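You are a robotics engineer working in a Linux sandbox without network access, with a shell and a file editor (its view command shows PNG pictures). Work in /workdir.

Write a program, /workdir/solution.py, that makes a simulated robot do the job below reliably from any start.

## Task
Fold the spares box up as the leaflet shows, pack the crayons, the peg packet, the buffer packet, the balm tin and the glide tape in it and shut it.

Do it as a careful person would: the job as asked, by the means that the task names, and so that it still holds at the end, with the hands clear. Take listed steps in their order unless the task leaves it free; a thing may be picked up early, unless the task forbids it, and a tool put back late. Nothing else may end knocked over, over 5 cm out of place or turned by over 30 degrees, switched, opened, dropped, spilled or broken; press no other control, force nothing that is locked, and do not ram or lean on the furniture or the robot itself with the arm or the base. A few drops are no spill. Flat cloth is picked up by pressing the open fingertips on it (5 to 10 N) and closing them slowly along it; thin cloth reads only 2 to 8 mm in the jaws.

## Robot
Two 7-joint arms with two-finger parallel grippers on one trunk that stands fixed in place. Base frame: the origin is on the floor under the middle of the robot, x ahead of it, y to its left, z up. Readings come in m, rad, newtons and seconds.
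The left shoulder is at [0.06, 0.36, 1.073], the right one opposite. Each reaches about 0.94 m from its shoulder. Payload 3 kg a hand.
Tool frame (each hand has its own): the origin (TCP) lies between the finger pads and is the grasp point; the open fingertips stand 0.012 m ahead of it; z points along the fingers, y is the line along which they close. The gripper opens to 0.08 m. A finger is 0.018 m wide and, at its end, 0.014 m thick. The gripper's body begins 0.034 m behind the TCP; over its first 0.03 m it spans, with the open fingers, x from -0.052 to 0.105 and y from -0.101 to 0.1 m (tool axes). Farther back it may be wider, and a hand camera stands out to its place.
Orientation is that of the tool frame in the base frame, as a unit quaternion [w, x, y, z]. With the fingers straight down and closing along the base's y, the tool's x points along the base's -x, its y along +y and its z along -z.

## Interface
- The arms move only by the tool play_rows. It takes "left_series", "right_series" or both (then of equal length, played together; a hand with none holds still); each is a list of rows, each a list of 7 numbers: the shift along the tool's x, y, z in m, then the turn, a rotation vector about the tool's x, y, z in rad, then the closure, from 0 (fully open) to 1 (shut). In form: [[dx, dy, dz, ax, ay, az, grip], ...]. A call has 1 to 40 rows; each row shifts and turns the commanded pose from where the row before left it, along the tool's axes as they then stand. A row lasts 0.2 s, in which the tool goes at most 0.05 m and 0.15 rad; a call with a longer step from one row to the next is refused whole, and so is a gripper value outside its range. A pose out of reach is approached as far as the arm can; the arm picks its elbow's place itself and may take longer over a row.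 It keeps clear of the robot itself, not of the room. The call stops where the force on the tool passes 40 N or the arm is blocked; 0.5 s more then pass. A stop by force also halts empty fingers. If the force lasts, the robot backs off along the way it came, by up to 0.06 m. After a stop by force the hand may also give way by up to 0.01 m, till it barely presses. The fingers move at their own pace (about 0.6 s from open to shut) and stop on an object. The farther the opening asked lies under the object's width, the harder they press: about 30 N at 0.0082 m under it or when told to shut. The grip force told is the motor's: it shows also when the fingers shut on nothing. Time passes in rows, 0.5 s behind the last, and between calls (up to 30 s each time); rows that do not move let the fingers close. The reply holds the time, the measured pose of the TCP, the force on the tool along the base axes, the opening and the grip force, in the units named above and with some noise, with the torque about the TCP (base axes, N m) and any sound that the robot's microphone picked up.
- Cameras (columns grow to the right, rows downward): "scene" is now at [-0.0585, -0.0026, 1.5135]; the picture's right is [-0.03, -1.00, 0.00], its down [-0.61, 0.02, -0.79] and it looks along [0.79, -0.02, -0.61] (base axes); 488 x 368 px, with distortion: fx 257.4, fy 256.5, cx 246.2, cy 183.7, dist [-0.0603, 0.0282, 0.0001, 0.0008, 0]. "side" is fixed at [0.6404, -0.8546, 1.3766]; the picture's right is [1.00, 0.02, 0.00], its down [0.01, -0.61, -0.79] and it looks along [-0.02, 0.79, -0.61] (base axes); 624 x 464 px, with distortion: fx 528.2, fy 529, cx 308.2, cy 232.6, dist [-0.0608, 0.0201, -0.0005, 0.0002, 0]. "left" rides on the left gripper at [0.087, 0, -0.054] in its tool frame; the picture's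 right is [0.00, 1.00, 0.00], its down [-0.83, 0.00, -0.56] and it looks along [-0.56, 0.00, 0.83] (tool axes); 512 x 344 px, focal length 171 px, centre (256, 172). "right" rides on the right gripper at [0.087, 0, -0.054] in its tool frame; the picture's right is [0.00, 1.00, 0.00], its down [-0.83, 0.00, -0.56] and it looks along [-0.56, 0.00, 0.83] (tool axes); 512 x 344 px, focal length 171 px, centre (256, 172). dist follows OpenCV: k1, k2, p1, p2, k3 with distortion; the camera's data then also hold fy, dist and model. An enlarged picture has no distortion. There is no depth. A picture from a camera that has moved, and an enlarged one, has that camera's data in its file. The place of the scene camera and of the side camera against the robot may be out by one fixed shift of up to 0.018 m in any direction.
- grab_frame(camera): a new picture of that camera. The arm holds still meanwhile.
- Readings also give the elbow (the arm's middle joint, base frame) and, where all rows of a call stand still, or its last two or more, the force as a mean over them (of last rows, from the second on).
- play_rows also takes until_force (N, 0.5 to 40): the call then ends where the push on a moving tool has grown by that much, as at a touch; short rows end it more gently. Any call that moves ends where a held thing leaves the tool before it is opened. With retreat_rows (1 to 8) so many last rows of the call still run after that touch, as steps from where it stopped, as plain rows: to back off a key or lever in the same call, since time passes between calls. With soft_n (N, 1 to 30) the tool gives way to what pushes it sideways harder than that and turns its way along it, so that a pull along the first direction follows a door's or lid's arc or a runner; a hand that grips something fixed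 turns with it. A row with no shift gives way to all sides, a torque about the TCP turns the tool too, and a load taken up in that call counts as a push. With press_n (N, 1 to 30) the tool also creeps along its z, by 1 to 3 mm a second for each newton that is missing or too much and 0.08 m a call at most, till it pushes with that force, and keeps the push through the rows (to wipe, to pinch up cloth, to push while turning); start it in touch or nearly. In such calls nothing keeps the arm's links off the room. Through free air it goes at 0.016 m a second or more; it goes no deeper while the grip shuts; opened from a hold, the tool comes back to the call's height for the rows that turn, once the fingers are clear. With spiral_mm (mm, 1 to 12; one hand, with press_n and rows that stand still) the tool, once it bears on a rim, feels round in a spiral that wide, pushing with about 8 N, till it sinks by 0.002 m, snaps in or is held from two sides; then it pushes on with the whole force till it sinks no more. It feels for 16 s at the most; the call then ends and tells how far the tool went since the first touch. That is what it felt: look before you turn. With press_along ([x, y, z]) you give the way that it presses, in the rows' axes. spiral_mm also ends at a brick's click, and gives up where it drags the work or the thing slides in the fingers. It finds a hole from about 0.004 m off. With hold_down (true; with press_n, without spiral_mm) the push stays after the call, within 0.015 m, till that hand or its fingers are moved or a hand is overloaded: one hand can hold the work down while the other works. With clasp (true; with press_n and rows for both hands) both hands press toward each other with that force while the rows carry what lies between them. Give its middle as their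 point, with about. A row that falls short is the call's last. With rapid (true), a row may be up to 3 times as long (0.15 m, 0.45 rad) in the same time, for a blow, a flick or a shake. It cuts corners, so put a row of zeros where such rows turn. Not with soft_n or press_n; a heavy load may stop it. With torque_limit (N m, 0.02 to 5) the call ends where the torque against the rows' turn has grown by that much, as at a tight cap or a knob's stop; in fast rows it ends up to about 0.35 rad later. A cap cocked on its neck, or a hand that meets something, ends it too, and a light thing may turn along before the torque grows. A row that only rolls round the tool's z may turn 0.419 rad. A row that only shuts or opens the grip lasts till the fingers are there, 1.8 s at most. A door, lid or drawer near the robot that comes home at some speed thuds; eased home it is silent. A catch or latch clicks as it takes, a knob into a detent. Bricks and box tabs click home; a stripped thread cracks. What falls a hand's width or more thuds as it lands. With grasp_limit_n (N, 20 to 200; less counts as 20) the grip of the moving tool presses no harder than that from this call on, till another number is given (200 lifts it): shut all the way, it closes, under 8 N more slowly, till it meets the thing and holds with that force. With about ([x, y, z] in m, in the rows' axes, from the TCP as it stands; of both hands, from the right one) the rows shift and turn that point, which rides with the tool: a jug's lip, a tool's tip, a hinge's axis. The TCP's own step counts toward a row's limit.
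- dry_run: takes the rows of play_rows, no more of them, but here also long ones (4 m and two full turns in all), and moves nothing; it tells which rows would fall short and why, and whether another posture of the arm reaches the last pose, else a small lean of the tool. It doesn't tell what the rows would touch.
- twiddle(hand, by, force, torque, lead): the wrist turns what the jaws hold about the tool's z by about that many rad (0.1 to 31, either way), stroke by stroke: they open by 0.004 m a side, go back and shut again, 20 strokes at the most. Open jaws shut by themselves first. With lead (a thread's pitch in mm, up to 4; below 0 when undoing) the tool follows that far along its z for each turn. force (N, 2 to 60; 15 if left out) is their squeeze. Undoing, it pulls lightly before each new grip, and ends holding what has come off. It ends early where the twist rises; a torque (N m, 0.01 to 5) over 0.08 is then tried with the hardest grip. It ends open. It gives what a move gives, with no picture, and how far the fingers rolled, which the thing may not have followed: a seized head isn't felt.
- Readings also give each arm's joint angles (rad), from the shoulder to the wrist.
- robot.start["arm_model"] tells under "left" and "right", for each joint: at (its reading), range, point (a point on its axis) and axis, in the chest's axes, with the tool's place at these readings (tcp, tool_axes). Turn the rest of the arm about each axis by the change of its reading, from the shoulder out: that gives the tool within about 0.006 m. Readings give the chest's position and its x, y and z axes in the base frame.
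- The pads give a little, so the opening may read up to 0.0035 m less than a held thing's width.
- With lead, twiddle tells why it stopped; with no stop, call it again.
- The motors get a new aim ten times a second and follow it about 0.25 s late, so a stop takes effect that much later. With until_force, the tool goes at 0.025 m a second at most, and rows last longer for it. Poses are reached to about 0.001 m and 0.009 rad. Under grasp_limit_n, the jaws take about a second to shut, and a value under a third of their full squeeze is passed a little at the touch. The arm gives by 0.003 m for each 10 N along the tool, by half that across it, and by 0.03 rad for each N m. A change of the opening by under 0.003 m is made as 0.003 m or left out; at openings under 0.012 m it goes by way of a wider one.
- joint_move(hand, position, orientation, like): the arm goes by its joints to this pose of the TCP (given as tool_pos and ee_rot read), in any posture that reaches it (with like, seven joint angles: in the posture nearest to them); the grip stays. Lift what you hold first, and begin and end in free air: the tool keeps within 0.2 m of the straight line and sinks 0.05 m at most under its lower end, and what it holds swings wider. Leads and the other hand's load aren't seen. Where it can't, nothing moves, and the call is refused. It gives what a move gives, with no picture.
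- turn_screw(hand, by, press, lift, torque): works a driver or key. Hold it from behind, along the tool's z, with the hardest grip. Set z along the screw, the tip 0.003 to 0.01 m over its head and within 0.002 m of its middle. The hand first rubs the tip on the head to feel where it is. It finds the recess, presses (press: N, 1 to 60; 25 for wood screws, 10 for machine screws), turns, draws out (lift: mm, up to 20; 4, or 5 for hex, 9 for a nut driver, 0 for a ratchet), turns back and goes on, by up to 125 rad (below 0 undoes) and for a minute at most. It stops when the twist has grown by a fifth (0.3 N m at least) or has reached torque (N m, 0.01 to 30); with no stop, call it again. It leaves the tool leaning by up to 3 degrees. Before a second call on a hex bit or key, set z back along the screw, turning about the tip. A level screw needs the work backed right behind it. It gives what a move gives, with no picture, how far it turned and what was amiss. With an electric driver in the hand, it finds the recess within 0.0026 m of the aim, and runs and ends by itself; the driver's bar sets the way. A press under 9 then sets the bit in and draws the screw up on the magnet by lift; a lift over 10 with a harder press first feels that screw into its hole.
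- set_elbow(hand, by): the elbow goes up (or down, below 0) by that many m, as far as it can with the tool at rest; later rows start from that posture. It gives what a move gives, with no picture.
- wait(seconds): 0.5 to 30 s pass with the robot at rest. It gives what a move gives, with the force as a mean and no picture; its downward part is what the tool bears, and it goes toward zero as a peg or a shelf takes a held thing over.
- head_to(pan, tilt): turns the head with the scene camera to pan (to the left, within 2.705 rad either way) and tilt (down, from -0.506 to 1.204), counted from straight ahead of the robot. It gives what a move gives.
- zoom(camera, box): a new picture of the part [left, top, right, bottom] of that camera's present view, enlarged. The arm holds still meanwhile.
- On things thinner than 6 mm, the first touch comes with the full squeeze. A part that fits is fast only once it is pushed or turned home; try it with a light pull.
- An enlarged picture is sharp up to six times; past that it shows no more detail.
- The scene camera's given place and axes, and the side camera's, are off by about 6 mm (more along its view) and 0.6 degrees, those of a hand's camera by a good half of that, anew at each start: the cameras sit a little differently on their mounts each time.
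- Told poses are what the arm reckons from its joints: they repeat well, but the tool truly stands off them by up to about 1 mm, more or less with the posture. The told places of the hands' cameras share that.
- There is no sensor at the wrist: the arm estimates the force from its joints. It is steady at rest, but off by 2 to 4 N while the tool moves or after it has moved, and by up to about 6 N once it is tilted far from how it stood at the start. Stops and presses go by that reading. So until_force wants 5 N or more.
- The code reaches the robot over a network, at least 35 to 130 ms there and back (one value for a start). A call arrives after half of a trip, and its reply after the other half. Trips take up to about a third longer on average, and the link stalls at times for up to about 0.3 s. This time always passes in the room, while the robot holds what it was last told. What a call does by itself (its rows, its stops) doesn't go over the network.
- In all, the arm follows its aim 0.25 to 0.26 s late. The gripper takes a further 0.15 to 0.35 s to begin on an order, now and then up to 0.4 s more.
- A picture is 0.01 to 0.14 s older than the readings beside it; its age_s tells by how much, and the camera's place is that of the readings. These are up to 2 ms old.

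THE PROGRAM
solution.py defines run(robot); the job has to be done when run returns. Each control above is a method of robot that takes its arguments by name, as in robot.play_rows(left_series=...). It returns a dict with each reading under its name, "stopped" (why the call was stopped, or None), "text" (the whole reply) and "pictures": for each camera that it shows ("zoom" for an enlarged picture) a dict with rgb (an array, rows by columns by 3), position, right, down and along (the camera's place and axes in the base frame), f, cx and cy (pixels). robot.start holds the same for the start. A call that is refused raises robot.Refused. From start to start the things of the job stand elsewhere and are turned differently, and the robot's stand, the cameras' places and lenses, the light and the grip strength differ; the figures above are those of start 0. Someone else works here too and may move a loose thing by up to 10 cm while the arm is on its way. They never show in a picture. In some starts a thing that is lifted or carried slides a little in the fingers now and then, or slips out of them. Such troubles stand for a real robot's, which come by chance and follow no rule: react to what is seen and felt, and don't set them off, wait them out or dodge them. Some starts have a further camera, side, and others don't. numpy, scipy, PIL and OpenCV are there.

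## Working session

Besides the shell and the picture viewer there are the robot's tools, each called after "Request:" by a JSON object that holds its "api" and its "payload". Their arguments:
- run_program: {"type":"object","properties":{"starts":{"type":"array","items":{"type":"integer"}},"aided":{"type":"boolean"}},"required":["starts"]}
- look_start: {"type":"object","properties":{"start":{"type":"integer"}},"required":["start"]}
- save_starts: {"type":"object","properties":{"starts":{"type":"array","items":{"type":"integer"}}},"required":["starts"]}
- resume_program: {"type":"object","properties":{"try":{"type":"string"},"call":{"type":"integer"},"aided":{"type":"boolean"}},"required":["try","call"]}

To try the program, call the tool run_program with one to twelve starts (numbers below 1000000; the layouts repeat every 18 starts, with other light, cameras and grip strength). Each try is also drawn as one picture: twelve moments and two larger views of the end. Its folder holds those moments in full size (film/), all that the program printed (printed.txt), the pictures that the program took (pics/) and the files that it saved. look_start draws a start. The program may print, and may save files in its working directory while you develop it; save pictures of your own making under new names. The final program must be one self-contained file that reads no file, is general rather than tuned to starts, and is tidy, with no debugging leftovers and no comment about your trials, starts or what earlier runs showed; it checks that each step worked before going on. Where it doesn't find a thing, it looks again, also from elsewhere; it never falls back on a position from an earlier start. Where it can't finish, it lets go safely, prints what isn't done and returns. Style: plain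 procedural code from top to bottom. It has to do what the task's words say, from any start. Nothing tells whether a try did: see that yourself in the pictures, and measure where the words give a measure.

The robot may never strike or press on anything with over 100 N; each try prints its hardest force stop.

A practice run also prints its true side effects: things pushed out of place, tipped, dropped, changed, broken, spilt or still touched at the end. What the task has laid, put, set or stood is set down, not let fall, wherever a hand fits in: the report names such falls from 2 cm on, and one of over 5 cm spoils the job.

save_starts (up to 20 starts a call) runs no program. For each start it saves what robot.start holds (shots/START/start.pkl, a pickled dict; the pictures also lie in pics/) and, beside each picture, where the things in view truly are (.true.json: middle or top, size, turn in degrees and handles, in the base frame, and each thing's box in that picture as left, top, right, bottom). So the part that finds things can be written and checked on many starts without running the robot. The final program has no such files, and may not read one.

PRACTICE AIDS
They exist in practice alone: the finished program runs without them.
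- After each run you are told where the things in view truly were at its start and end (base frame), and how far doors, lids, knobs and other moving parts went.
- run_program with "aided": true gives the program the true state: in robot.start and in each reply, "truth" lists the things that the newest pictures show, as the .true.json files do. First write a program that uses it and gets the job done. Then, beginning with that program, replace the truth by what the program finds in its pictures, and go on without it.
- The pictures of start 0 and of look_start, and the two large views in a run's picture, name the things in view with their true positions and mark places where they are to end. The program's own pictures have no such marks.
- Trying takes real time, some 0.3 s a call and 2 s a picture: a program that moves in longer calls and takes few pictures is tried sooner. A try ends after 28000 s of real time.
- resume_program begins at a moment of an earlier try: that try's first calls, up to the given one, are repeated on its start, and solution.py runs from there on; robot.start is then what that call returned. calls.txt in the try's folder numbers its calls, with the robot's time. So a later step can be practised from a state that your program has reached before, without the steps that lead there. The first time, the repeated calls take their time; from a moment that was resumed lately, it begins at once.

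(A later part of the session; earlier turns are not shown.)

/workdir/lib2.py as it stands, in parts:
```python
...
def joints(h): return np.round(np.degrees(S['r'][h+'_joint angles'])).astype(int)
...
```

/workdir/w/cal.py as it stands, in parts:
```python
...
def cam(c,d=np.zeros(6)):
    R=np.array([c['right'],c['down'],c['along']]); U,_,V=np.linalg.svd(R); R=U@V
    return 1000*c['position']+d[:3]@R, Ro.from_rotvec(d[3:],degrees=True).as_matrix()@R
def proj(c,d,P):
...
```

```bash
mkdir -p /workdir/src; cd /workdir/src; cat > a_head.py <<'E'
"""Fold the spares box up, pack the five things in it and shut it.

Lengths are in mm, angles in degrees. A pose is [x, y, z, lean in x, lean in y, yaw, opening].
Box points are (X, Y, height over the table) from the middle of its floor: X away from the robot,
Y toward the lid. Folded card springs back, so each crease is bent well past its final angle.
"""
import cv2
import numpy as np
from scipy.ndimage import map_coordinates
from scipy.optimize import least_squares
from scipy.spatial.transform import Rotation

HANDS = ('left', 'right')
SIDE = {'left': 1, 'right': -1}
PARK = {'left': [450, 350, 1000, 0, 0, 0, 0], 'right': [450, -420, 1000, 0, 0, 0, 0]}
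MOUNT = {hand: [f'{hand} {k}' for k in ('dx', 'dy', 'dz', 'rx', 'ry', 'rz')] for hand in HANDS}


def across(*half):
    """The outline that is made of these corners and their mirror images."""
    return [*half, *[(-x, y) for x, y in half[::-1]]]


# The flat blank. Name: the panel that it hangs on, and its outline, which begins with the crease.
PANELS = {
    'floor': (None, across((96.3, -86.5), (96.3, 86.5))),
    'front wall': ('floor', [(-97.3, -86.5), (97.3, -86.5), (97.3, -137.7), (-97.3, -137.7)]),
    'wall top': ('front wall', [(-93.6, -137.7), (93.6, -137.7), (93.3, -144.5), (-93.3, -144.5)]),
    'inner wall': ('wall top', [(-93.3, -144.5), (93.3, -144.5), (90.3, -192.8), (-90.3, -192.8)]),
    'back wall': ('floor', [(-96, 86.5), (96, 86.5), (96, 137.6), (-96, 137.6)]),
    'lid': ('back wall', [(-92.3, 137.6), (92.3, 137.6), (92.3, 300.5), (-92.3, 300.5)]),
    'flap': ('lid', [(-87, 300.5), (87, 300.5), (75, 344.2), (-75, 344.2)]),
}
for end, s in (('near', -1), ('far', 1)):
    PANELS[f'{end} side'] = ('floor', [(s * x, y) for x, y in ((96.3, -83), (96.3, 83), (146.8, 83), (146.8, -83))])
    PANELS[f'{end} wing'] = ('lid', [(s * x, y) for x, y in (
        (92.3, 145.5), (92.3, 295), (134.5, 279), (134.5, 193), (122, 167), (107, 151))])
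    for wall, e in (('front', -1), ('back', 1)):
        PANELS[f'{end} {wall} ear'] = (f'{end} side', [(s * x, e * y) for x, y in (
            (99, 83), (145, 83), (145, 122), (135, 142.3), (99, 142.3))])

# Name: size, whether it is round, hues (degrees), least saturation, then its place in the box:
# X and Y of its middle, the hand's yaw there, and how far along the thing from its middle it is gripped.
THINGS = {
    'crayons': ((85, 30, 18), False, (12, 30), 0.60, (-39, 56, 0, 18)),
    'peg packet': ((55, 38, 20), False, (205, 250), 0.42, (40, 54, 0, -17)),
    'buffer packet': ((62, 42, 18), False, (-20, 10), 0.45, (0, -24, 90, 0)),
    'balm tin': ((53, 53, 21), True, (100, 162), 0.30, (-55, -15, 0, 0)),
    'glide tape': ((52, 52, 19), True, (40, 62), 0.64, (55, -16, 0, 0)),
}

arm = {}    # the robot, its last reply, and the pose that each hand was last sent to
world = {}  # the box's place and creases, the table's height and edge, the errors of the camera mounts


class Failed(Exception):
    """A step did not work."""


def sin(a):
    return np.sin(np.radians(a))


def cos(a):
    return np.cos(np.radians(a))


def rotation(vector):
    return Rotation.from_rotvec(vector, degrees=True).as_matrix()


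def unit(v):
    return v / np.linalg.norm(v, axis=-1, keepdims=True)


E
cat > b_move.py <<'E'
# ---------------------------------------------------------------- moving

def tool_axes(q):
    return rotation([q[4], -q[3], 0]) @ rotation([0, 0, q[5]]) @ np.diag([-1, 1, -1])


def measured(hand):
    reply = arm['reply']
    axes = Rotation.from_quat(np.roll(reply[hand + '_ee_rot'], -1)).as_matrix()
    aside = max(np.hypot(*axes[:2, 2]), 1e-9)
    lean = axes[:2, 2] / aside * np.degrees(np.arctan2(aside, -axes[2, 2]))
    spin = tool_axes([0, 0, 0, *lean, 0]).T @ axes
    near = arm[hand][5]
    yaw = near + (180 - np.degrees(np.arctan2(spin[1, 0], spin[0, 0])) - near) % 360 - 180
    return np.array([*1000 * np.array(reply[hand + '_tool_pos']), *lean, yaw, 1000 * reply[hand + '_width']])


def force(hand):
    return np.array(arm['reply'][hand + '_ft_force'])


def shifted(q, x=0, y=0, z=0, opening=None):
    return np.array([q[0] + x, q[1] + y, q[2] + z, *q[3:6], q[6] if opening is None else opening], float)


def play(ways, step=30, **options):
    """Take each hand through its list of poses, with at most `step` mm and 8 degrees a row."""
    ways = {hand: np.vstack([arm[hand], way]) for hand, way in ways.items()}
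    legs = np.diff(list(ways.values()), axis=1)
    counts = np.maximum(np.linalg.norm(legs[..., :3], axis=2) / step, np.linalg.norm(legs[..., 3:6], axis=2) / 8)
    counts = np.maximum(np.ceil(counts.max(axis=0) - 1e-6), 1).astype(int)
    rows = {hand: [] for hand in ways}
    for hand, way in ways.items():
        for begin, finish, count in zip(way, way[1:], counts):
            poses = np.linspace(begin, finish, count + 1)
            for a, b in zip(poses, poses[1:]):
                back = tool_axes(a).T
                turn = Rotation.from_matrix(back @ tool_axes(b)).as_rotvec()
                rows[hand].append(np.r_[back @ (b - a)[:3] / 1000, turn, np.clip(1 - b[6] / 80, 0, 1)].tolist())
    short = False
    for i in range(0, counts.sum(), 40):
        reply = arm['reply'] = arm['robot'].play_rows(**{h + '_series': rows[h][i:i + 40] for h in ways}, **options)
        short = short or 'out of reach' in reply['text'] or 'would meet' in reply['text']
        if reply['stopped']:
            break
    for hand, way in ways.items():
        arm[hand] = way[-1].copy()
    if reply['stopped'] or short:
        missed = max(np.linalg.norm((measured(hand) - arm[hand])[:3]) for hand in ways)
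        for hand in HANDS if reply['stopped'] else ways:
            arm[hand][:6] = measured(hand)[:6]
        if 'until_force' not in options and (reply['stopped'] or missed > 8):
            raise Failed(reply['stopped'] or 'a pose is out of reach')


def go(hand, *poses, **options):
    play({hand: poses}, **options)


def grip(hand, opening, **options):
    go(hand, shifted(arm[hand], opening=opening), **options)


def wait(seconds):
    arm['reply'] = arm['robot'].wait(seconds=seconds)


def rise(hand, height=900):
    if arm[hand][2] < height - 20:
        go(hand, shifted(arm[hand], z=height - arm[hand][2]), step=40)


def hover(hand, q, height=900):
    """Go through free air to the place over pose q, in a posture with the elbow up and room in all joints."""
    rise(hand, height)
    q = shifted(q, z=max(height - q[2], 0), opening=arm[hand][6])
    wrist = q[:3] - 200 * tool_axes(q)[:, 2]
    inward = np.arctan2(360 - SIDE[hand] * wrist[1], wrist[0] - 60)
    roll = np.clip(inward + SIDE[hand] * np.radians(q[5]), -3.6, 2.0)
    try:
        arm['reply'] = arm['robot'].joint_move(
            hand=hand, position=(q[:3] / 1000).tolist(), like=[float(inward), 0.2, 0, 2, 0, 1, float(roll)],
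            orientation=np.roll(Rotation.from_matrix(tool_axes(q)).as_quat(), 1).tolist())
    except arm['robot'].Refused:
        go(hand, q, step=40)
        return
    arm[hand] = q
    if arm['reply']['stopped']:
        arm[hand][:6] = measured(hand)[:6]
        raise Failed(arm['reply']['stopped'])


def park(hand):
    hover(hand, PARK[hand])


def box_axes():
    return rotation([0, 0, world['yaw']])


def at(point, lean=(0, 0), yaw=0, opening=0, part=(0, 0, 12)):
    """The pose that brings this part of the tool (at first the middle of its tip) to a box point."""
    q = np.array([0, 0, 0, *box_axes()[:2, :2] @ lean, yaw + world['yaw'], opening])
    q[:3] = [world['x'], world['y'], world['table']] + box_axes() @ point - tool_axes(q) @ part
    return q


def lowest_at(point, lean, yaw, opening=0):
    """As `at`, but the fingers' lowest corner has the point's height."""
    q = at(point, lean, yaw, opening)
    return shifted(q, z=np.abs(tool_axes(q)[2, :2]) @ [9, opening / 2 + 14])


def bearing(crease, outward, angle, radius, lean, yaw):
    """The pose of shut fingers that bear on a panel's outer face, `radius` from its crease."""
    along = np.array([*cos(angle) * np.array(outward), sin(angle)])
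    normal = np.array([*sin(angle) * np.array(outward), -cos(angle)])
    into = -tool_axes(at(crease, lean, yaw)).T @ box_axes() @ normal
    corner = [9, 14] * np.clip(4 * into[:2], -1, 1)
    return at(crease + radius * along + 1.5 * normal, lean, yaw, 0, (*corner, 12))


def hold(hand, spot, lean, yaw, opening=56, push=22, top=3):
    """Press the card down with the fingertips, and leave the hand so."""
    def over(height):
        return lowest_at([*spot, top + height], lean, yaw, opening)

    hover(hand, over(130))
    go(hand, over(60), over(12), step=40)
    go(hand, over(3), step=4)
    idle = force(hand)
    sag = np.r_[unit(over(0)[:2] - [60, 360 * SIDE[hand]]) / 4, 1]
    go(hand, shifted(over(0), *-7 * sag), step=4)
    for _ in range(2):
        felt = force(hand) - idle
        deeper = np.clip((push - felt[2]) / 2.6, -4, 4)
        go(hand, shifted(arm[hand], *np.r_[np.clip(felt[:2] / 5, -2, 2), 0] - deeper * sag), step=4)


def crease_for(hand, normal, seconds=8):
    """Make up for the arm's give against a panel with this outward normal, and let the crease set."""
    goal, normal = arm[hand][:3].copy(), box_axes() @ normal
    for _ in range(3):
        if np.linalg.norm(force(hand)) < 20:
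            go(hand, shifted(arm[hand], *normal * np.clip((goal - measured(hand)[:3]) @ normal, -5, 5)), step=3)
    wait(seconds)


def back_off():
    """Draw both hands out of the card, wherever they are."""
    for hand in sorted(HANDS, key=lambda h: force(h)[2]):
        arm[hand] = measured(hand)
        if arm[hand][2] < 880:
            try:
                grip(hand, min(arm[hand][6] + 14, 80))
                go(hand, shifted(arm[hand], *-50 * tool_axes(arm[hand])[:, 2]), step=10)
                rise(hand, 930)
            except Failed as why:
                print(f'The {hand} hand is hindered: {why}')


E
cat > c_see.py <<'E'
# ---------------------------------------------------------------- seeing

def outline_marks():
    """Points along the rims of all panels: panel number, place, outward normal, and whether the rim is cut."""
    marks = []
    for number, (name, (_, corners)) in enumerate(PANELS.items()):
        corners = np.array(corners, float)
        creases = [np.array(c[:2], float) for n, (parent, c) in PANELS.items() if parent and name in (n, parent)]
        for a, b in zip(corners, np.roll(corners, -1, axis=0)):
            along, length = unit(b - a), np.linalg.norm(b - a)
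            normal = along[::-1] * [1, -1]
            normal *= np.sign(normal @ (a - corners.mean(axis=0)))
            cut = not any(np.abs((crease - a) @ normal).max() < 0.5 for crease in creases)
            marks += [(number, *a + d * along, 0, *normal, 0, cut) for d in np.arange(4, length - 3, 4)]
    marks = np.array(marks)
    return marks[:, 0].astype(int), marks[:, 1:4], marks[:, 4:7], marks[:, 7] > 0


MARK_PANEL, MARK_PLACE, MARK_NORMAL, MARK_CUT = outline_marks()


def panel_frames(state):
    """For each panel the turn and shift that take it from the flat blank to where it stands."""
    frames = {}
    for name, (parent, corners) in PANELS.items():
        if parent is None:
            frames[name] = rotation([0, 0, state['yaw']]), np.array([state['x'], state['y'], state['table'] + 1.5])
            continue
        a, b, c = np.c_[corners[:3], np.zeros(3)]
        fold = rotation(unit(b - a) * np.sign(np.cross(b - a, c - a)[2]) * state[name])
        turn, shift = frames[parent]
        frames[name] = turn @ fold, shift + turn @ (a - fold @ a)
    return np.array([f[0] for f in frames.values()]), np.array([f[1] for f in frames.values()])


def picture(hand):
    """A picture of the hand's camera, with a measure of teal that is naught on wood, grey and black."""
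    view = dict(arm['robot'].grab_frame(camera=hand)['pictures'][hand], hand=hand)
    return analysed(view)


def analysed(view):
    view['smooth'] = cv2.GaussianBlur(np.asarray(view['rgb'], np.float32), (0, 0), 0.7)
    red, green, blue = cv2.split(view['smooth'])
    view['teal'] = 3 * green - 2 * red - blue
    view['purity'] = np.where((blue > red) & (blue > 0.7 * green), view['teal'] / (green + 8), 0)
    return view


def camera(view, state):
    axes = np.array([view['right'], view['down'], view['along']])
    error = np.array([state[k] for k in MOUNT[view['hand']]])
    return 1000 * np.array(view['position']) + error[:3] @ axes, rotation(error[3:]) @ axes


def project(view, state, points):
    eye, axes = camera(view, state)
    local = (points - eye) @ axes.T
    return local[..., :2] / np.maximum(local[..., 2:], 1) * view['f'] + [view['cx'], view['cy']]


def sample(image, pixels, outside=np.nan):
    return map_coordinates(image, [pixels[..., 1], pixels[..., 0]], order=1, cval=outside)


def rim_points(view, state, frames):
    """Where the teal ends at each mark, the way out of the panel as the camera sees it, and the rim's seen width."""
    turns, shifts = frames[0][MARK_PANEL], frames[1][MARK_PANEL]
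    points = np.einsum('nij,nj->ni', turns, MARK_PLACE) + shifts
    normal, face = np.einsum('nij,nj->ni', turns, MARK_NORMAL), turns[:, :, 2]
    toward = unit(camera(view, state)[0] - points)
    facing, edge_on = (toward * face).sum(1, keepdims=True), (toward * normal).sum(1, keepdims=True)
    out = unit(normal * np.abs(facing) - face * np.sign(facing) * edge_on)
    points += 1.5 * np.where(MARK_CUT[:, None], face * np.sign(facing), out)
    return points, out, np.abs(facing[:, 0]), 3 * edge_on[:, 0]


def covered(eye, points, frames):
    """For each point and each panel: how far the panel lies before it on the line of sight (NaN if off that line)."""
    ahead = []
    for turn, shift, (_, corners) in zip(*frames, PANELS.values()):
        begin, ray = (eye - shift) @ turn, (points - eye) @ turn
        part = -begin[2] / np.where(np.abs(ray[:, 2]) < 1e-6, 1e-6, ray[:, 2])
        offset = (begin + part[:, None] * ray)[:, None, :2] - corners
        edges = np.roll(corners, -1, axis=0) - corners
        sides = edges[:, 0] * offset[..., 1] - edges[:, 1] * offset[..., 0]
        inside = ((sides > 0).all(axis=1) | (sides < 0).all(axis=1)) & (part > 0)
        ahead.append(np.where(inside, (1 - part) * np.linalg.norm(ray, axis=1), np.nan))
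    return np.array(ahead).T


def visible_rims(view, state):
    """The marks at which this camera should see teal end: their numbers, pixels and outward directions."""
    frames, eye = panel_frames(state), camera(view, state)[0]
    points, out, facing, rim = rim_points(view, state, frames)
    hidden = (covered(eye, points - 2 * out, frames) > 2.5).any(axis=1)
    backed = np.isfinite(covered(eye, points - 4 * out, frames)).any(axis=1)
    clear = np.isnan(covered(eye, points + 4 * out, frames)).all(axis=1)
    pixels = project(view, state, points)
    along = np.cross(out, unit(eye - points))
    way = unit(project(view, state, points + along) - pixels)[:, ::-1] * [1, -1]
    way *= np.sign(((project(view, state, points + out) - pixels) * way).sum(axis=1))[:, None]
    framed = ((pixels > 6) & (pixels < np.array(view['teal'].shape[::-1]) - 7)).all(axis=1)
    numbers = np.flatnonzero(framed & ~hidden & backed & (clear | MARK_CUT & (rim > 2)))
    return numbers, pixels[numbers], way[numbers]


def find_rims(view, state, reach):
    """The visible marks, whether teal ends within `reach` pixels of each, where it does, and the outward way."""
    numbers, pixels, way = visible_rims(view, state)
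    steps = np.arange(-reach - 2, reach + 2.1, 0.5)
    line = pixels[:, None] + steps[:, None] * way[:, None]
    teal, purity = sample(view['teal'], line), sample(view['purity'], line)
    drop = np.nan_to_num(teal[:, 2:-6] - teal[:, 6:-2])
    inner, outer = np.fmax(purity[:, :-8], purity[:, 2:-6]), np.fmin(purity[:, 8:], purity[:, 6:-2])
    merit = drop * ((inner > 0.5) & (outer < 0.72 * inner) & (drop > 8)) / (1 + (steps[4:-4] / reach) ** 2)
    rows, best = np.arange(len(numbers)), merit.argmax(axis=1)
    middle = np.clip(best, 1, drop.shape[1] - 2)
    before, peak, after = (drop[rows, middle + k] for k in (-1, 0, 1))
    offset = steps[4 + middle] + np.clip(0.25 * (after - before) / np.maximum(2 * peak - before - after, 0.1), -1, 1)
    return numbers, merit[rows, best] > 0, pixels + offset[:, None] * way, way


def fit(views, spread, reaches=(8, 5, 3, 2)):
    """Refine the values of `world` that are named in `spread` (name: how far it may be out) on the card's rims."""
    names = list(spread)
    guess, sigma = np.array([world[k] for k in names]), np.array(list(spread.values()))

    def misfit(values):
        state = {**world, **dict(zip(names, values))}
        frames = panel_frames(state)
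        return np.concatenate([(values - guess) / sigma] + [
            ((project(view, state, rim_points(view, state, frames)[0][numbers]) - pixels) * way).sum(axis=1)[found]
            for view, (numbers, found, pixels, way) in zip(views, rims)])

    for reach in reaches:
        rims = [find_rims(view, world, reach) for view in views]
        best = least_squares(misfit, [world[k] for k in names], loss='cauchy', f_scale=reach / 4, max_nfev=15)
        world.update(zip(names, best.x))


def support(views, state, names=tuple(PANELS)):
    """How many of these panels' marks are seen where they should be, and how many should be seen."""
    wanted = [list(PANELS).index(name) for name in names]
    rims = [find_rims(view, state, 1.5) for view in views]
    found = np.concatenate([found[np.isin(MARK_PANEL[numbers], wanted)] for numbers, found, _, _ in rims])
    return found.sum(), max(len(found), 1)


def search_box(views, span, turn):
    """Try places up to `span` mm and `turn` degrees from the one believed, and take the best."""
    steps = np.arange(-span, span + 1, 7)
    grid = np.array([(x, y, 0) for x in steps for y in steps])
    centre, best = np.array([world['x'], world['y'], 0]), (-np.inf,)
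    for yaw in world['yaw'] + np.arange(-turn, turn + 1, 4):
        state, score = {**world, 'yaw': yaw}, 0
        for view in views:
            numbers = visible_rims(view, state)[0][::4]
            points, out = (v[numbers] for v in rim_points(view, state, panel_frames(state))[:2])
            teal = (view['purity'] > 0.5).astype(np.float32)
            for offset in (-7, 7):
                pixels = project(view, state, points + offset * out + grid[:, None])
                score = score - np.sign(offset) * sample(teal, pixels, 0.5).sum(axis=1) / max(len(numbers), 1)
        best = max(best, (score.max(), *(centre + grid[score.argmax()])[:2], yaw))
    world.update(x=best[1], y=best[2], yaw=best[3])


def viewpoints(raised=0):
    """A picture from each hand, from over the two ends of the box."""
    for hand, y in (('right', -140), ('left', 240)):
        rise(hand)
    for hand, y in (('right', -140), ('left', 240)):
        hover(hand, [min(world['x'], 620) + 50, world['y'] + y, world['table'] + 220 + raised, -12, 0, 0, 0])
        grip(hand, 80)
    return [picture(hand) for hand in HANDS]


def survey(*moved):
    """Find the box again, and the angles of the named creases, which may be anywhere."""
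    for raised in (0, 50):
        views = viewpoints(raised)
        if locate(views, moved):
            return views
    raise Failed('the box is not seen as it should be')


def locate(views, moved):
    for span in (0, 126):
        if span:
            search_box(views, span, 32)
        place = {'x': 20, 'y': 20, 'yaw': 10}
        fit(views, place, (8, 5, 3))
        for name in moved:
            carried = [name] + [n for n, (parent, _) in PANELS.items() if parent == name]
            angles = np.arange(-9, 130, 3.0)
            seen = np.array([support(views, {**world, name: a}, carried) for a in angles])
            world[name] = angles[np.argmax(seen[:, 0] - 0.4 * seen[:, 1] - np.abs(angles - world[name]) / 15)]
        fit(views, {**place, **{name: 3 for name in list(PANELS)[1:]}}, (3, 2, 2))
        found, expected = support(views, world)
        if found > 0.55 * expected:
            return True
    return False


def calibrate():
    """Find the flat blank, and from several views of it the errors of the two camera mounts."""
    views = viewpoints(30)
    search_box(views, 210, 44)
    fit(views, {'x': 20, 'y': 20, 'yaw': 10})
    middle, table = world['y'] + 75, world['table']
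    for hand, other in (HANDS, HANDS[::-1]):
        park(other)
        s = SIDE[hand]
        for q in ([660, middle, table + 170, -15, 0, 0], [640, middle + 40 * s, table + 230, 0, 15 * s, -90 * s],
                  [640, middle, table + 200, 15, 0, -170 * s], [670, middle + 130 * s, table + 130, -8, 0, 0]):
            hover(hand, [*q, 80], table + 120)
            views.append(picture(hand))
    mounts = {key: 3 if k < 3 else 0.3 for hand in HANDS for k, key in enumerate(MOUNT[hand])}
    fit(views, {'x': 20, 'y': 20, 'yaw': 10, **mounts}, (10, 6, 3, 2, 2))
    if any(found < 0.55 * expected for found, expected in (support([view], world) for view in views)):
        raise Failed('the views of the blank do not agree')


def find_edge(views):
    """The table's near edge: its x abreast of the box, and its turn."""
    xs, ys = np.arange(400, 720.0), world['y'] + np.arange(-330, 480, 6.0)
    ground = np.stack([*np.meshgrid(xs, ys), np.full((len(ys), len(xs)), world['table'])], axis=-1)
    points = []
    for view in views:
        red, _, blue = (sample(c, project(view, world, ground)) for c in cv2.split(view['smooth']))
        wood = np.nan_to_num(red - blue)
        step = cv2.filter2D(wood, -1, np.r_[-np.ones(8), 0, np.ones(8)][None] / 8)
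        best = step.argmax(axis=1)
        rows = np.arange(len(ys))
        good = (step[rows, best] > 20) & (np.abs(red - blue)[rows, np.maximum(best - 8, 0)] < 25)
        points += list(zip(xs[best[good]], ys[good] - world['y']))
    if len(points) < 40:
        raise Failed("the table's edge is not seen")
    x, y = np.array(points).T
    line = least_squares(lambda p: p[0] + p[1] * y / 100 - x, [np.median(x), 0], loss='cauchy').x
    world['edge'], world['edge turn'] = line[0], -np.degrees(np.arctan(line[1] / 100))


def prism(name, x, y, yaw, foot, size):
    turns = np.arange(0, 360, 10)
    ring = np.c_[cos(turns), sin(turns)] if THINGS[name][1] else np.array([(1, 1), (1, -1), (-1, -1), (-1, 1)])
    ring = ring * size[:2] / 2 @ rotation([0, 0, yaw])[:2, :2].T + [x, y]
    return np.vstack([np.c_[ring, np.full(len(ring), z)] for z in (foot, foot + size[2])])


def find_thing(view, name, foot):
    """The x, y and yaw of a thing whose foot is at this height, from its coloured outline; None if it isn't seen."""
    size, _, (first, last), least, _ = THINGS[name]
    size = np.array(size)
    hue, saturation, value = cv2.split(cv2.cvtColor(view['smooth'] / 255, cv2.COLOR_RGB2HSV))
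    mask = ((hue - first) % 360 < last - first) & (saturation > least) & (value > 0.1)
    count, blobs = cv2.connectedComponents(cv2.dilate(mask.astype(np.uint8), np.ones((5, 5), np.uint8)))
    eye, axes = camera(view, world)
    ways = np.array([cos(np.arange(0, 360, 10)), sin(np.arange(0, 360, 10))])
    found = []
    for k in range(1, count):
        pixels = np.argwhere(mask & (blobs == k))[:, ::-1]
        ray = np.r_[(pixels.mean(axis=0) - [view['cx'], view['cy']]) / view['f'], 1] @ axes
        depth = (foot + size[2] - eye[2]) / min(ray[2], -1e-3)
        spot = eye + depth * ray
        if len(pixels) < 25 or depth > 700 or not 450 < spot[0] < 1050:
            continue
        extent = (pixels @ ways).max(axis=0)

        def misfit(p):
            model = (project(view, world, prism(name, *p[:3], foot, size)) @ ways).max(axis=0)
            return np.r_[(model + p[3] - extent) * depth / view['f'], p[3]]

        best = min((least_squares(misfit, [*spot[:2], yaw, 0], loss='soft_l1', max_nfev=25) for yaw in (0, 60, 120)),
                   key=lambda result: result.cost)
        found.append((np.sqrt(np.mean(best.fun ** 2)), *best.x[:3]))
    return np.array(min(found)[1:]) if found and min(found)[0] < 3.5 else None


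E
```

```text
(no output)
```

Request:
{"api": "run_program", "payload": {"starts": [4], "aided": true}}

```text
start 4: the program ran to its end; ended at 212 s after 124 calls; force stops 0; side effects: none; picture: runs/055_start4/film.png
truly, at the start (base frame, m): spares box middle [0.715, -0.099, 0.741], turned 2.0 degrees; crayons middle [0.679, 0.3, 0.749], turned 12.0 degrees; spares box inside top [0.715, -0.097, 0.743], turned 2.0 degrees; peg packet middle [0.84, 0.289, 0.75], turned -74.0 degrees; buffer packet middle [0.594, -0.396, 0.749], turned -84.0 degrees; balm tin middle [0.715, -0.377, 0.75], turned -99.0 degrees; glide tape middle [0.896, -0.306, 0.749], turned -77.0 degrees; spares box left front ear middle [0.597, -0.215, 0.741], turned to -0.0 degrees (shut 90.0, open 0.0); spares box left lid wing middle [0.595, 0.12, 0.741], turned to 0.0 degrees (shut 90.0, open 0.0); spares box left side middle [0.593, -0.103, 0.741], turned to 0.0 degrees (shut 90.0, open 0.0); spares box lid flap middle [0.703, 0.223, 0.741], turned to 0.0 degrees (shut 90.0, open 0.0); spares box wall top middle [0.72, -0.24, 0.741], turned to -0.0 degrees (shut 90.0, open 0.0); spares box inner wall middle [0.721, -0.268, 0.741], turned to -0.0 degrees (shut 90.0, open 0.0); spares box front wall middle [0.719, -0.211, 0.741], turned to -0.0 degrees (shut 90.0, open 0.0); spares box lid middle [0.707, 0.121, 0.741], turned to 0.0 degrees (shut 90.0, open 0.0); spares box left back ear middle [0.589, 0.009, 0.741], turned to 0.0 degrees (shut 90.0, open 0.0)
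truly, at the end (base frame, m): spares box middle [0.551, -0.118, 0.742], turned 1.0 degrees; crayons middle [0.679, 0.3, 0.749], turned 12.0 degrees; spares box inside top [0.551, -0.116, 0.743], turned 1.0 degrees; peg packet middle [0.84, 0.289, 0.75], turned -74.0 degrees; buffer packet middle [0.594, -0.396, 0.749], turned -84.0 degrees; balm tin middle [0.715, -0.377, 0.75], turned -99.0 degrees; glide tape middle [0.896, -0.306, 0.749], turned -77.0 degrees; spares box wall top middle [0.553, -0.259, 0.742], turned to -0.0 degrees (shut 90.0, open 0.0); spares box inner wall middle [0.553, -0.287, 0.742], turned to -0.0 degrees (shut 90.0, open 0.0); spares box front wall middle [0.552, -0.23, 0.742], turned to 0.0 degrees (shut 90.0, open 0.0); spares box lid middle [0.549, 0.102, 0.741], turned to 0.0 degrees (shut 90.0, open 0.0); spares box right lid wing middle [0.661, 0.106, 0.742], turned to 0.0 degrees (shut 90.0, open 0.0); spares box right front ear middle [0.674, -0.229, 0.742], turned to 0.0 degrees (shut 90.0, open 0.0); spares box lid flap middle [0.548, 0.204, 0.742], turned to 0.0 degrees (shut 90.0, open 0.0); spares box back wall middle [0.55, -0.005, 0.741], turned to -0.0 degrees (shut 90.0, open 0.0); spares box right back ear middle [0.672, -0.005, 0.742], turned to 0.0 degrees (shut 90.0, open 0.0)
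truly, parts that move: spares box left front ear turns from 90 (shut) to 0 (open) degrees: -0 at the start, -0 to -0 on the way, 0 at the end; spares box left lid wing turns from 90 (shut) to 0 (open) degrees: 0 at the start, 0 to 0 on the way, 0 at the end; spares box left side turns from 90 (shut) to 0 (open) degrees: 0 at the start, 0 to 0 on the way, 0 at the end; spares box lid flap turns from 90 (shut) to 0 (open) degrees: 0 at the start, 0 to 0 on the way, 0 at the end; spares box wall top turns from 90 (shut) to 0 (open) degrees: -0 at the start, -0 to -0 on the way, -0 at the end; spares box inner wall turns from 90 (shut) to 0 (open) degrees: -0 at the start, -0 to -0 on the way, -0 at the end; spares box front wall turns from 90 (shut) to 0 (open) degrees: -0 at the start, -0 to -0 on the way, 0 at the end; spares box lid turns from 90 (shut) to 0 (open) degrees: 0 at the start, 0 to 0 on the way, 0 at the end
Broke off while starting the far creases: a pose is out of reach
Broke off while starting the far creases: a pose is out of reach
Broke off while starting the far creases: a pose is out of reach
Not done: starting the far creases did not work
```

```bash
cd /workdir; ./M
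```

```text
== runs/055_start4
SEE #32 True 652/687 1s [714.7 -97.7 2. ] err[-0.3 0.7 0. ] 
STEP drawing the blank to the edge #32
SEE #48 True 621/621 1s [ 571.1 -118.8 1.3] err[-0.2 0.8 -0.1] eNf=0(+3) in=51
SEE #64 True 503/503 1s [ 556.7 -119.3 0.1] err[-0.3 1.1 -0. ] in=36
STEP starting the far creases #64
!#73 start_far_creases R z115.0 w47.7 q[ 163 -12 -115 171 39 -33 6] F [-2. 1. 24.] [-1. -1. 1.] right hand out of reach, approached as far as the arm can: row 2 (row 2: joint 1, 6 at its end (1 is at the shoulder); short by 0.011 
PRINT Broke off while starting the far creases: a pose is out of reach
SEE #84 True 474/474 2s [ 554.6 -118.1 0.1] err[-0.1 1.2 -0.1] in=34
!#93 start_far_creases R z117.8 w47.7 q[ 164 -11 -115 172 38 -33 7] F [-0. 1. 23.] [ 0. -0. 0.] right hand out of reach, approached as far as the arm can: row 2 (row 2: joint 1, 4, 6 at its end (1 is at the shoulder); short by 0.0
PRINT Broke off while starting the far creases: a pose is out of reach
SEE #104 True 477/477 2s [ 552.3 -117.5 0.3] err[-0.4 0.9 -0.2] in=32
!#113 start_far_creases R z117.0 w48.3 q[ 164 -11 -115 172 37 -32 8] F [-2. 2. 24.] [-2. -0. 2.] right hand out of reach, approached as far as the arm can: row 2 (row 2: joint 1, 4, 6 at its end (1 is at the shoulder); short by 0.
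PRINT Broke off while starting the far creases: a pose is out of reach
SEE #124 True 476/476 2s [ 550.9 -116.9 0.5] err[-0.3 0.6 -0.1] in=31
PRINT Not done: starting the far creases did not work
END {'crayons': (array([679., 300., 749.]), 0), 'peg packet': (array([840., 289., 750.]), 0), 'buffer packet': (array([ 594., -396., 749.]), 0), 'balm tin': (array([ 715., -377., 750.]), 0), 'glide tape': (array([ 896., -306., 749
```

```bash
cd /workdir && cat B M && cat src/a_head.py src/b_move.py
```

```text
#!/bin/bash
# B truth|vis|final
cd /workdir; cat src/a_head.py src/b_move.py src/c_see.py src/d_fold.py src/e_pack.py > solution.py
[ $1 = final ] && exit
cat src/dev.py >> solution.py; [ $1 = truth ] && echo "USE_TRUTH=True" >> solution.py || echo "USE_TRUTH=False" >> solution.py
#!/bin/bash
# summary of the latest run(s): M [pattern] [width]
n=$(ls runs | sort | tail -1 | cut -d_ -f1)
for d in runs/${n}_*; do echo "== $d"; grep -v '^\.' $d/log.txt | sed -e 's/ STATE.*//' -e 's/  */ /g' | grep -E "${1:-.}" | cut -c1-${2:-230}; done
"""Fold the spares box up, pack the five things in it and shut it.

Lengths are in mm, angles in degrees. A pose is [x, y, z, lean in x, lean in y, yaw, opening].
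Box points are (X, Y, height over the table) from the middle of its floor: X away from the robot,
Y toward the lid. Folded card springs back, so each crease is bent well past its final angle.
"""
import cv2
import numpy as np
from scipy.ndimage import map_coordinates
from scipy.optimize import least_squares
from scipy.spatial.transform import Rotation

HANDS = ('left', 'right')
SIDE = {'left': 1, 'right': -1}
PARK = {'left': [450, 350, 1000, 0, 0, 0, 0], 'right': [450, -420, 1000, 0, 0, 0, 0]}
MOUNT = {hand: [f'{hand} {k}' for k in ('dx', 'dy', 'dz', 'rx', 'ry', 'rz')] for hand in HANDS}


def across(*half):
    """The outline that is made of these corners and their mirror images."""
    return [*half, *[(-x, y) for x, y in half[::-1]]]


# The flat blank. Name: the panel that it hangs on, and its outline, which begins with the crease.
PANELS = {
    'floor': (None, across((96.3, -86.5), (96.3, 86.5))),
    'front wall': ('floor', [(-97.3, -86.5), (97.3, -86.5), (97.3, -137.7), (-97.3, -137.7)]),
    'wall top': ('front wall', [(-93.6, -137.7), (93.6, -137.7), (93.3, -144.5), (-93.3, -144.5)]),
    'inner wall': ('wall top', [(-93.3, -144.5), (93.3, -144.5), (90.3, -192.8), (-90.3, -192.8)]),
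    'back wall': ('floor', [(-96, 86.5), (96, 86.5), (96, 137.6), (-96, 137.6)]),
    'lid': ('back wall', [(-92.3, 137.6), (92.3, 137.6), (92.3, 300.5), (-92.3, 300.5)]),
    'flap': ('lid', [(-87, 300.5), (87, 300.5), (75, 344.2), (-75, 344.2)]),
}
for end, s in (('near', -1), ('far', 1)):
    PANELS[f'{end} side'] = ('floor', [(s * x, y) for x, y in ((96.3, -83), (96.3, 83), (146.8, 83), (146.8, -83))])
    PANELS[f'{end} wing'] = ('lid', [(s * x, y) for x, y in (
        (92.3, 145.5), (92.3, 295), (134.5, 279), (134.5, 193), (122, 167), (107, 151))])
    for wall, e in (('front', -1), ('back', 1)):
        PANELS[f'{end} {wall} ear'] = (f'{end} side', [(s * x, e * y) for x, y in (
            (99, 83), (145, 83), (145, 122), (135, 142.3), (99, 142.3))])

# Name: size, whether it is round, hues (degrees), least saturation, then its place in the box:
# X and Y of its middle, the hand's yaw there, and how far along the thing from its middle it is gripped.
THINGS = {
    'crayons': ((85, 30, 18), False, (12, 30), 0.60, (-39, 56, 0, 18)),
    'peg packet': ((55, 38, 20), False, (205, 250), 0.42, (40, 54, 0, -17)),
    'buffer packet': ((62, 42, 18), False, (-20, 10), 0.45, (0, -24, 90, 0)),
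    'balm tin': ((53, 53, 21), True, (100, 162), 0.30, (-55, -15, 0, 0)),
    'glide tape': ((52, 52, 19), True, (40, 62), 0.64, (55, -16, 0, 0)),
}

arm = {}    # the robot, its last reply, and the pose that each hand was last sent to
world = {}  # the box's place and creases, the table's height and edge, the errors of the camera mounts


class Failed(Exception):
    """A step did not work."""


def sin(a):
    return np.sin(np.radians(a))


def cos(a):
    return np.cos(np.radians(a))


def rotation(vector):
    return Rotation.from_rotvec(vector, degrees=True).as_matrix()


def unit(v):
    return v / np.linalg.norm(v, axis=-1, keepdims=True)


# ---------------------------------------------------------------- moving

def tool_axes(q):
    return rotation([q[4], -q[3], 0]) @ rotation([0, 0, q[5]]) @ np.diag([-1, 1, -1])


def measured(hand):
    reply = arm['reply']
    axes = Rotation.from_quat(np.roll(reply[hand + '_ee_rot'], -1)).as_matrix()
    aside = max(np.hypot(*axes[:2, 2]), 1e-9)
    lean = axes[:2, 2] / aside * np.degrees(np.arctan2(aside, -axes[2, 2]))
    spin = tool_axes([0, 0, 0, *lean, 0]).T @ axes
    near = arm[hand][5]
    yaw = near + (180 - np.degrees(np.arctan2(spin[1, 0], spin[0, 0])) - near) % 360 - 180
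    return np.array([*1000 * np.array(reply[hand + '_tool_pos']), *lean, yaw, 1000 * reply[hand + '_width']])


def force(hand):
    return np.array(arm['reply'][hand + '_ft_force'])


def shifted(q, x=0, y=0, z=0, opening=None):
    return np.array([q[0] + x, q[1] + y, q[2] + z, *q[3:6], q[6] if opening is None else opening], float)


def play(ways, step=30, **options):
    """Take each hand through its list of poses, with at most `step` mm and 8 degrees a row."""
    ways = {hand: np.vstack([arm[hand], way]) for hand, way in ways.items()}
    legs = np.diff(list(ways.values()), axis=1)
    counts = np.maximum(np.linalg.norm(legs[..., :3], axis=2) / step, np.linalg.norm(legs[..., 3:6], axis=2) / 8)
    counts = np.maximum(np.ceil(counts.max(axis=0) - 1e-6), 1).astype(int)
    rows = {hand: [] for hand in ways}
    for hand, way in ways.items():
        for begin, finish, count in zip(way, way[1:], counts):
            poses = np.linspace(begin, finish, count + 1)
            for a, b in zip(poses, poses[1:]):
                back = tool_axes(a).T
                turn = Rotation.from_matrix(back @ tool_axes(b)).as_rotvec()
                rows[hand].append(np.r_[back @ (b - a)[:3] / 1000, turn, np.clip(1 - b[6] / 80, 0, 1)].tolist())
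    short = False
    for i in range(0, counts.sum(), 40):
        reply = arm['reply'] = arm['robot'].play_rows(**{h + '_series': rows[h][i:i + 40] for h in ways}, **options)
        short = short or 'out of reach' in reply['text'] or 'would meet' in reply['text']
        if reply['stopped']:
            break
    for hand, way in ways.items():
        arm[hand] = way[-1].copy()
    if reply['stopped'] or short:
        missed = max(np.linalg.norm((measured(hand) - arm[hand])[:3]) for hand in ways)
        for hand in HANDS if reply['stopped'] else ways:
            arm[hand][:6] = measured(hand)[:6]
        if 'until_force' not in options and (reply['stopped'] or missed > 8):
            raise Failed(reply['stopped'] or 'a pose is out of reach')


def go(hand, *poses, **options):
    play({hand: poses}, **options)


def grip(hand, opening, **options):
    go(hand, shifted(arm[hand], opening=opening), **options)


def wait(seconds):
    arm['reply'] = arm['robot'].wait(seconds=seconds)


def rise(hand, height=900):
    if arm[hand][2] < height - 20:
        go(hand, shifted(arm[hand], z=height - arm[hand][2]), step=40)


def hover(hand, q, height=900):
    """Go through free air to the place over pose q, in a posture with the elbow up and room in all joints."""
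    rise(hand, height)
    q = shifted(q, z=max(height - q[2], 0), opening=arm[hand][6])
    wrist = q[:3] - 200 * tool_axes(q)[:, 2]
    inward = np.arctan2(360 - SIDE[hand] * wrist[1], wrist[0] - 60)
    roll = np.clip(inward + SIDE[hand] * np.radians(q[5]), -3.6, 2.0)
    try:
        arm['reply'] = arm['robot'].joint_move(
            hand=hand, position=(q[:3] / 1000).tolist(), like=[float(inward), 0.2, 0, 2, 0, 1, float(roll)],
            orientation=np.roll(Rotation.from_matrix(tool_axes(q)).as_quat(), 1).tolist())
    except arm['robot'].Refused:
        go(hand, q, step=40)
        return
    arm[hand] = q
    if arm['reply']['stopped']:
        arm[hand][:6] = measured(hand)[:6]
        raise Failed(arm['reply']['stopped'])


def park(hand):
    hover(hand, PARK[hand])


def box_axes():
    return rotation([0, 0, world['yaw']])


def at(point, lean=(0, 0), yaw=0, opening=0, part=(0, 0, 12)):
    """The pose that brings this part of the tool (at first the middle of its tip) to a box point."""
    q = np.array([0, 0, 0, *box_axes()[:2, :2] @ lean, yaw + world['yaw'], opening])
    q[:3] = [world['x'], world['y'], world['table']] + box_axes() @ point - tool_axes(q) @ part
    return q


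def lowest_at(point, lean, yaw, opening=0):
    """As `at`, but the fingers' lowest corner has the point's height."""
    q = at(point, lean, yaw, opening)
    return shifted(q, z=np.abs(tool_axes(q)[2, :2]) @ [9, opening / 2 + 14])


def bearing(crease, outward, angle, radius, lean, yaw):
    """The pose of shut fingers that bear on a panel's outer face, `radius` from its crease."""
    along = np.array([*cos(angle) * np.array(outward), sin(angle)])
    normal = np.array([*sin(angle) * np.array(outward), -cos(angle)])
    into = -tool_axes(at(crease, lean, yaw)).T @ box_axes() @ normal
    corner = [9, 14] * np.clip(4 * into[:2], -1, 1)
    return at(crease + radius * along + 1.5 * normal, lean, yaw, 0, (*corner, 12))


def hold(hand, spot, lean, yaw, opening=56, push=22, top=3):
    """Press the card down with the fingertips, and leave the hand so."""
    def over(height):
        return lowest_at([*spot, top + height], lean, yaw, opening)

    hover(hand, over(130))
    go(hand, over(60), over(12), step=40)
    go(hand, over(3), step=4)
    idle = force(hand)
    sag = np.r_[unit(over(0)[:2] - [60, 360 * SIDE[hand]]) / 4, 1]
    go(hand, shifted(over(0), *-7 * sag), step=4)
    for _ in range(2):
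        felt = force(hand) - idle
        deeper = np.clip((push - felt[2]) / 2.6, -4, 4)
        go(hand, shifted(arm[hand], *np.r_[np.clip(felt[:2] / 5, -2, 2), 0] - deeper * sag), step=4)


def crease_for(hand, normal, seconds=8):
    """Make up for the arm's give against a panel with this outward normal, and let the crease set."""
    goal, normal = arm[hand][:3].copy(), box_axes() @ normal
    for _ in range(3):
        if np.linalg.norm(force(hand)) < 20:
            go(hand, shifted(arm[hand], *normal * np.clip((goal - measured(hand)[:3]) @ normal, -5, 5)), step=3)
    wait(seconds)


def back_off():
    """Draw both hands out of the card, wherever they are."""
    for hand in sorted(HANDS, key=lambda h: force(h)[2]):
        arm[hand] = measured(hand)
        if arm[hand][2] < 880:
            try:
                grip(hand, min(arm[hand][6] + 14, 80))
                go(hand, shifted(arm[hand], *-50 * tool_axes(arm[hand])[:, 2]), step=10)
                rise(hand, 930)
            except Failed as why:
                print(f'The {hand} hand is hindered: {why}')
```

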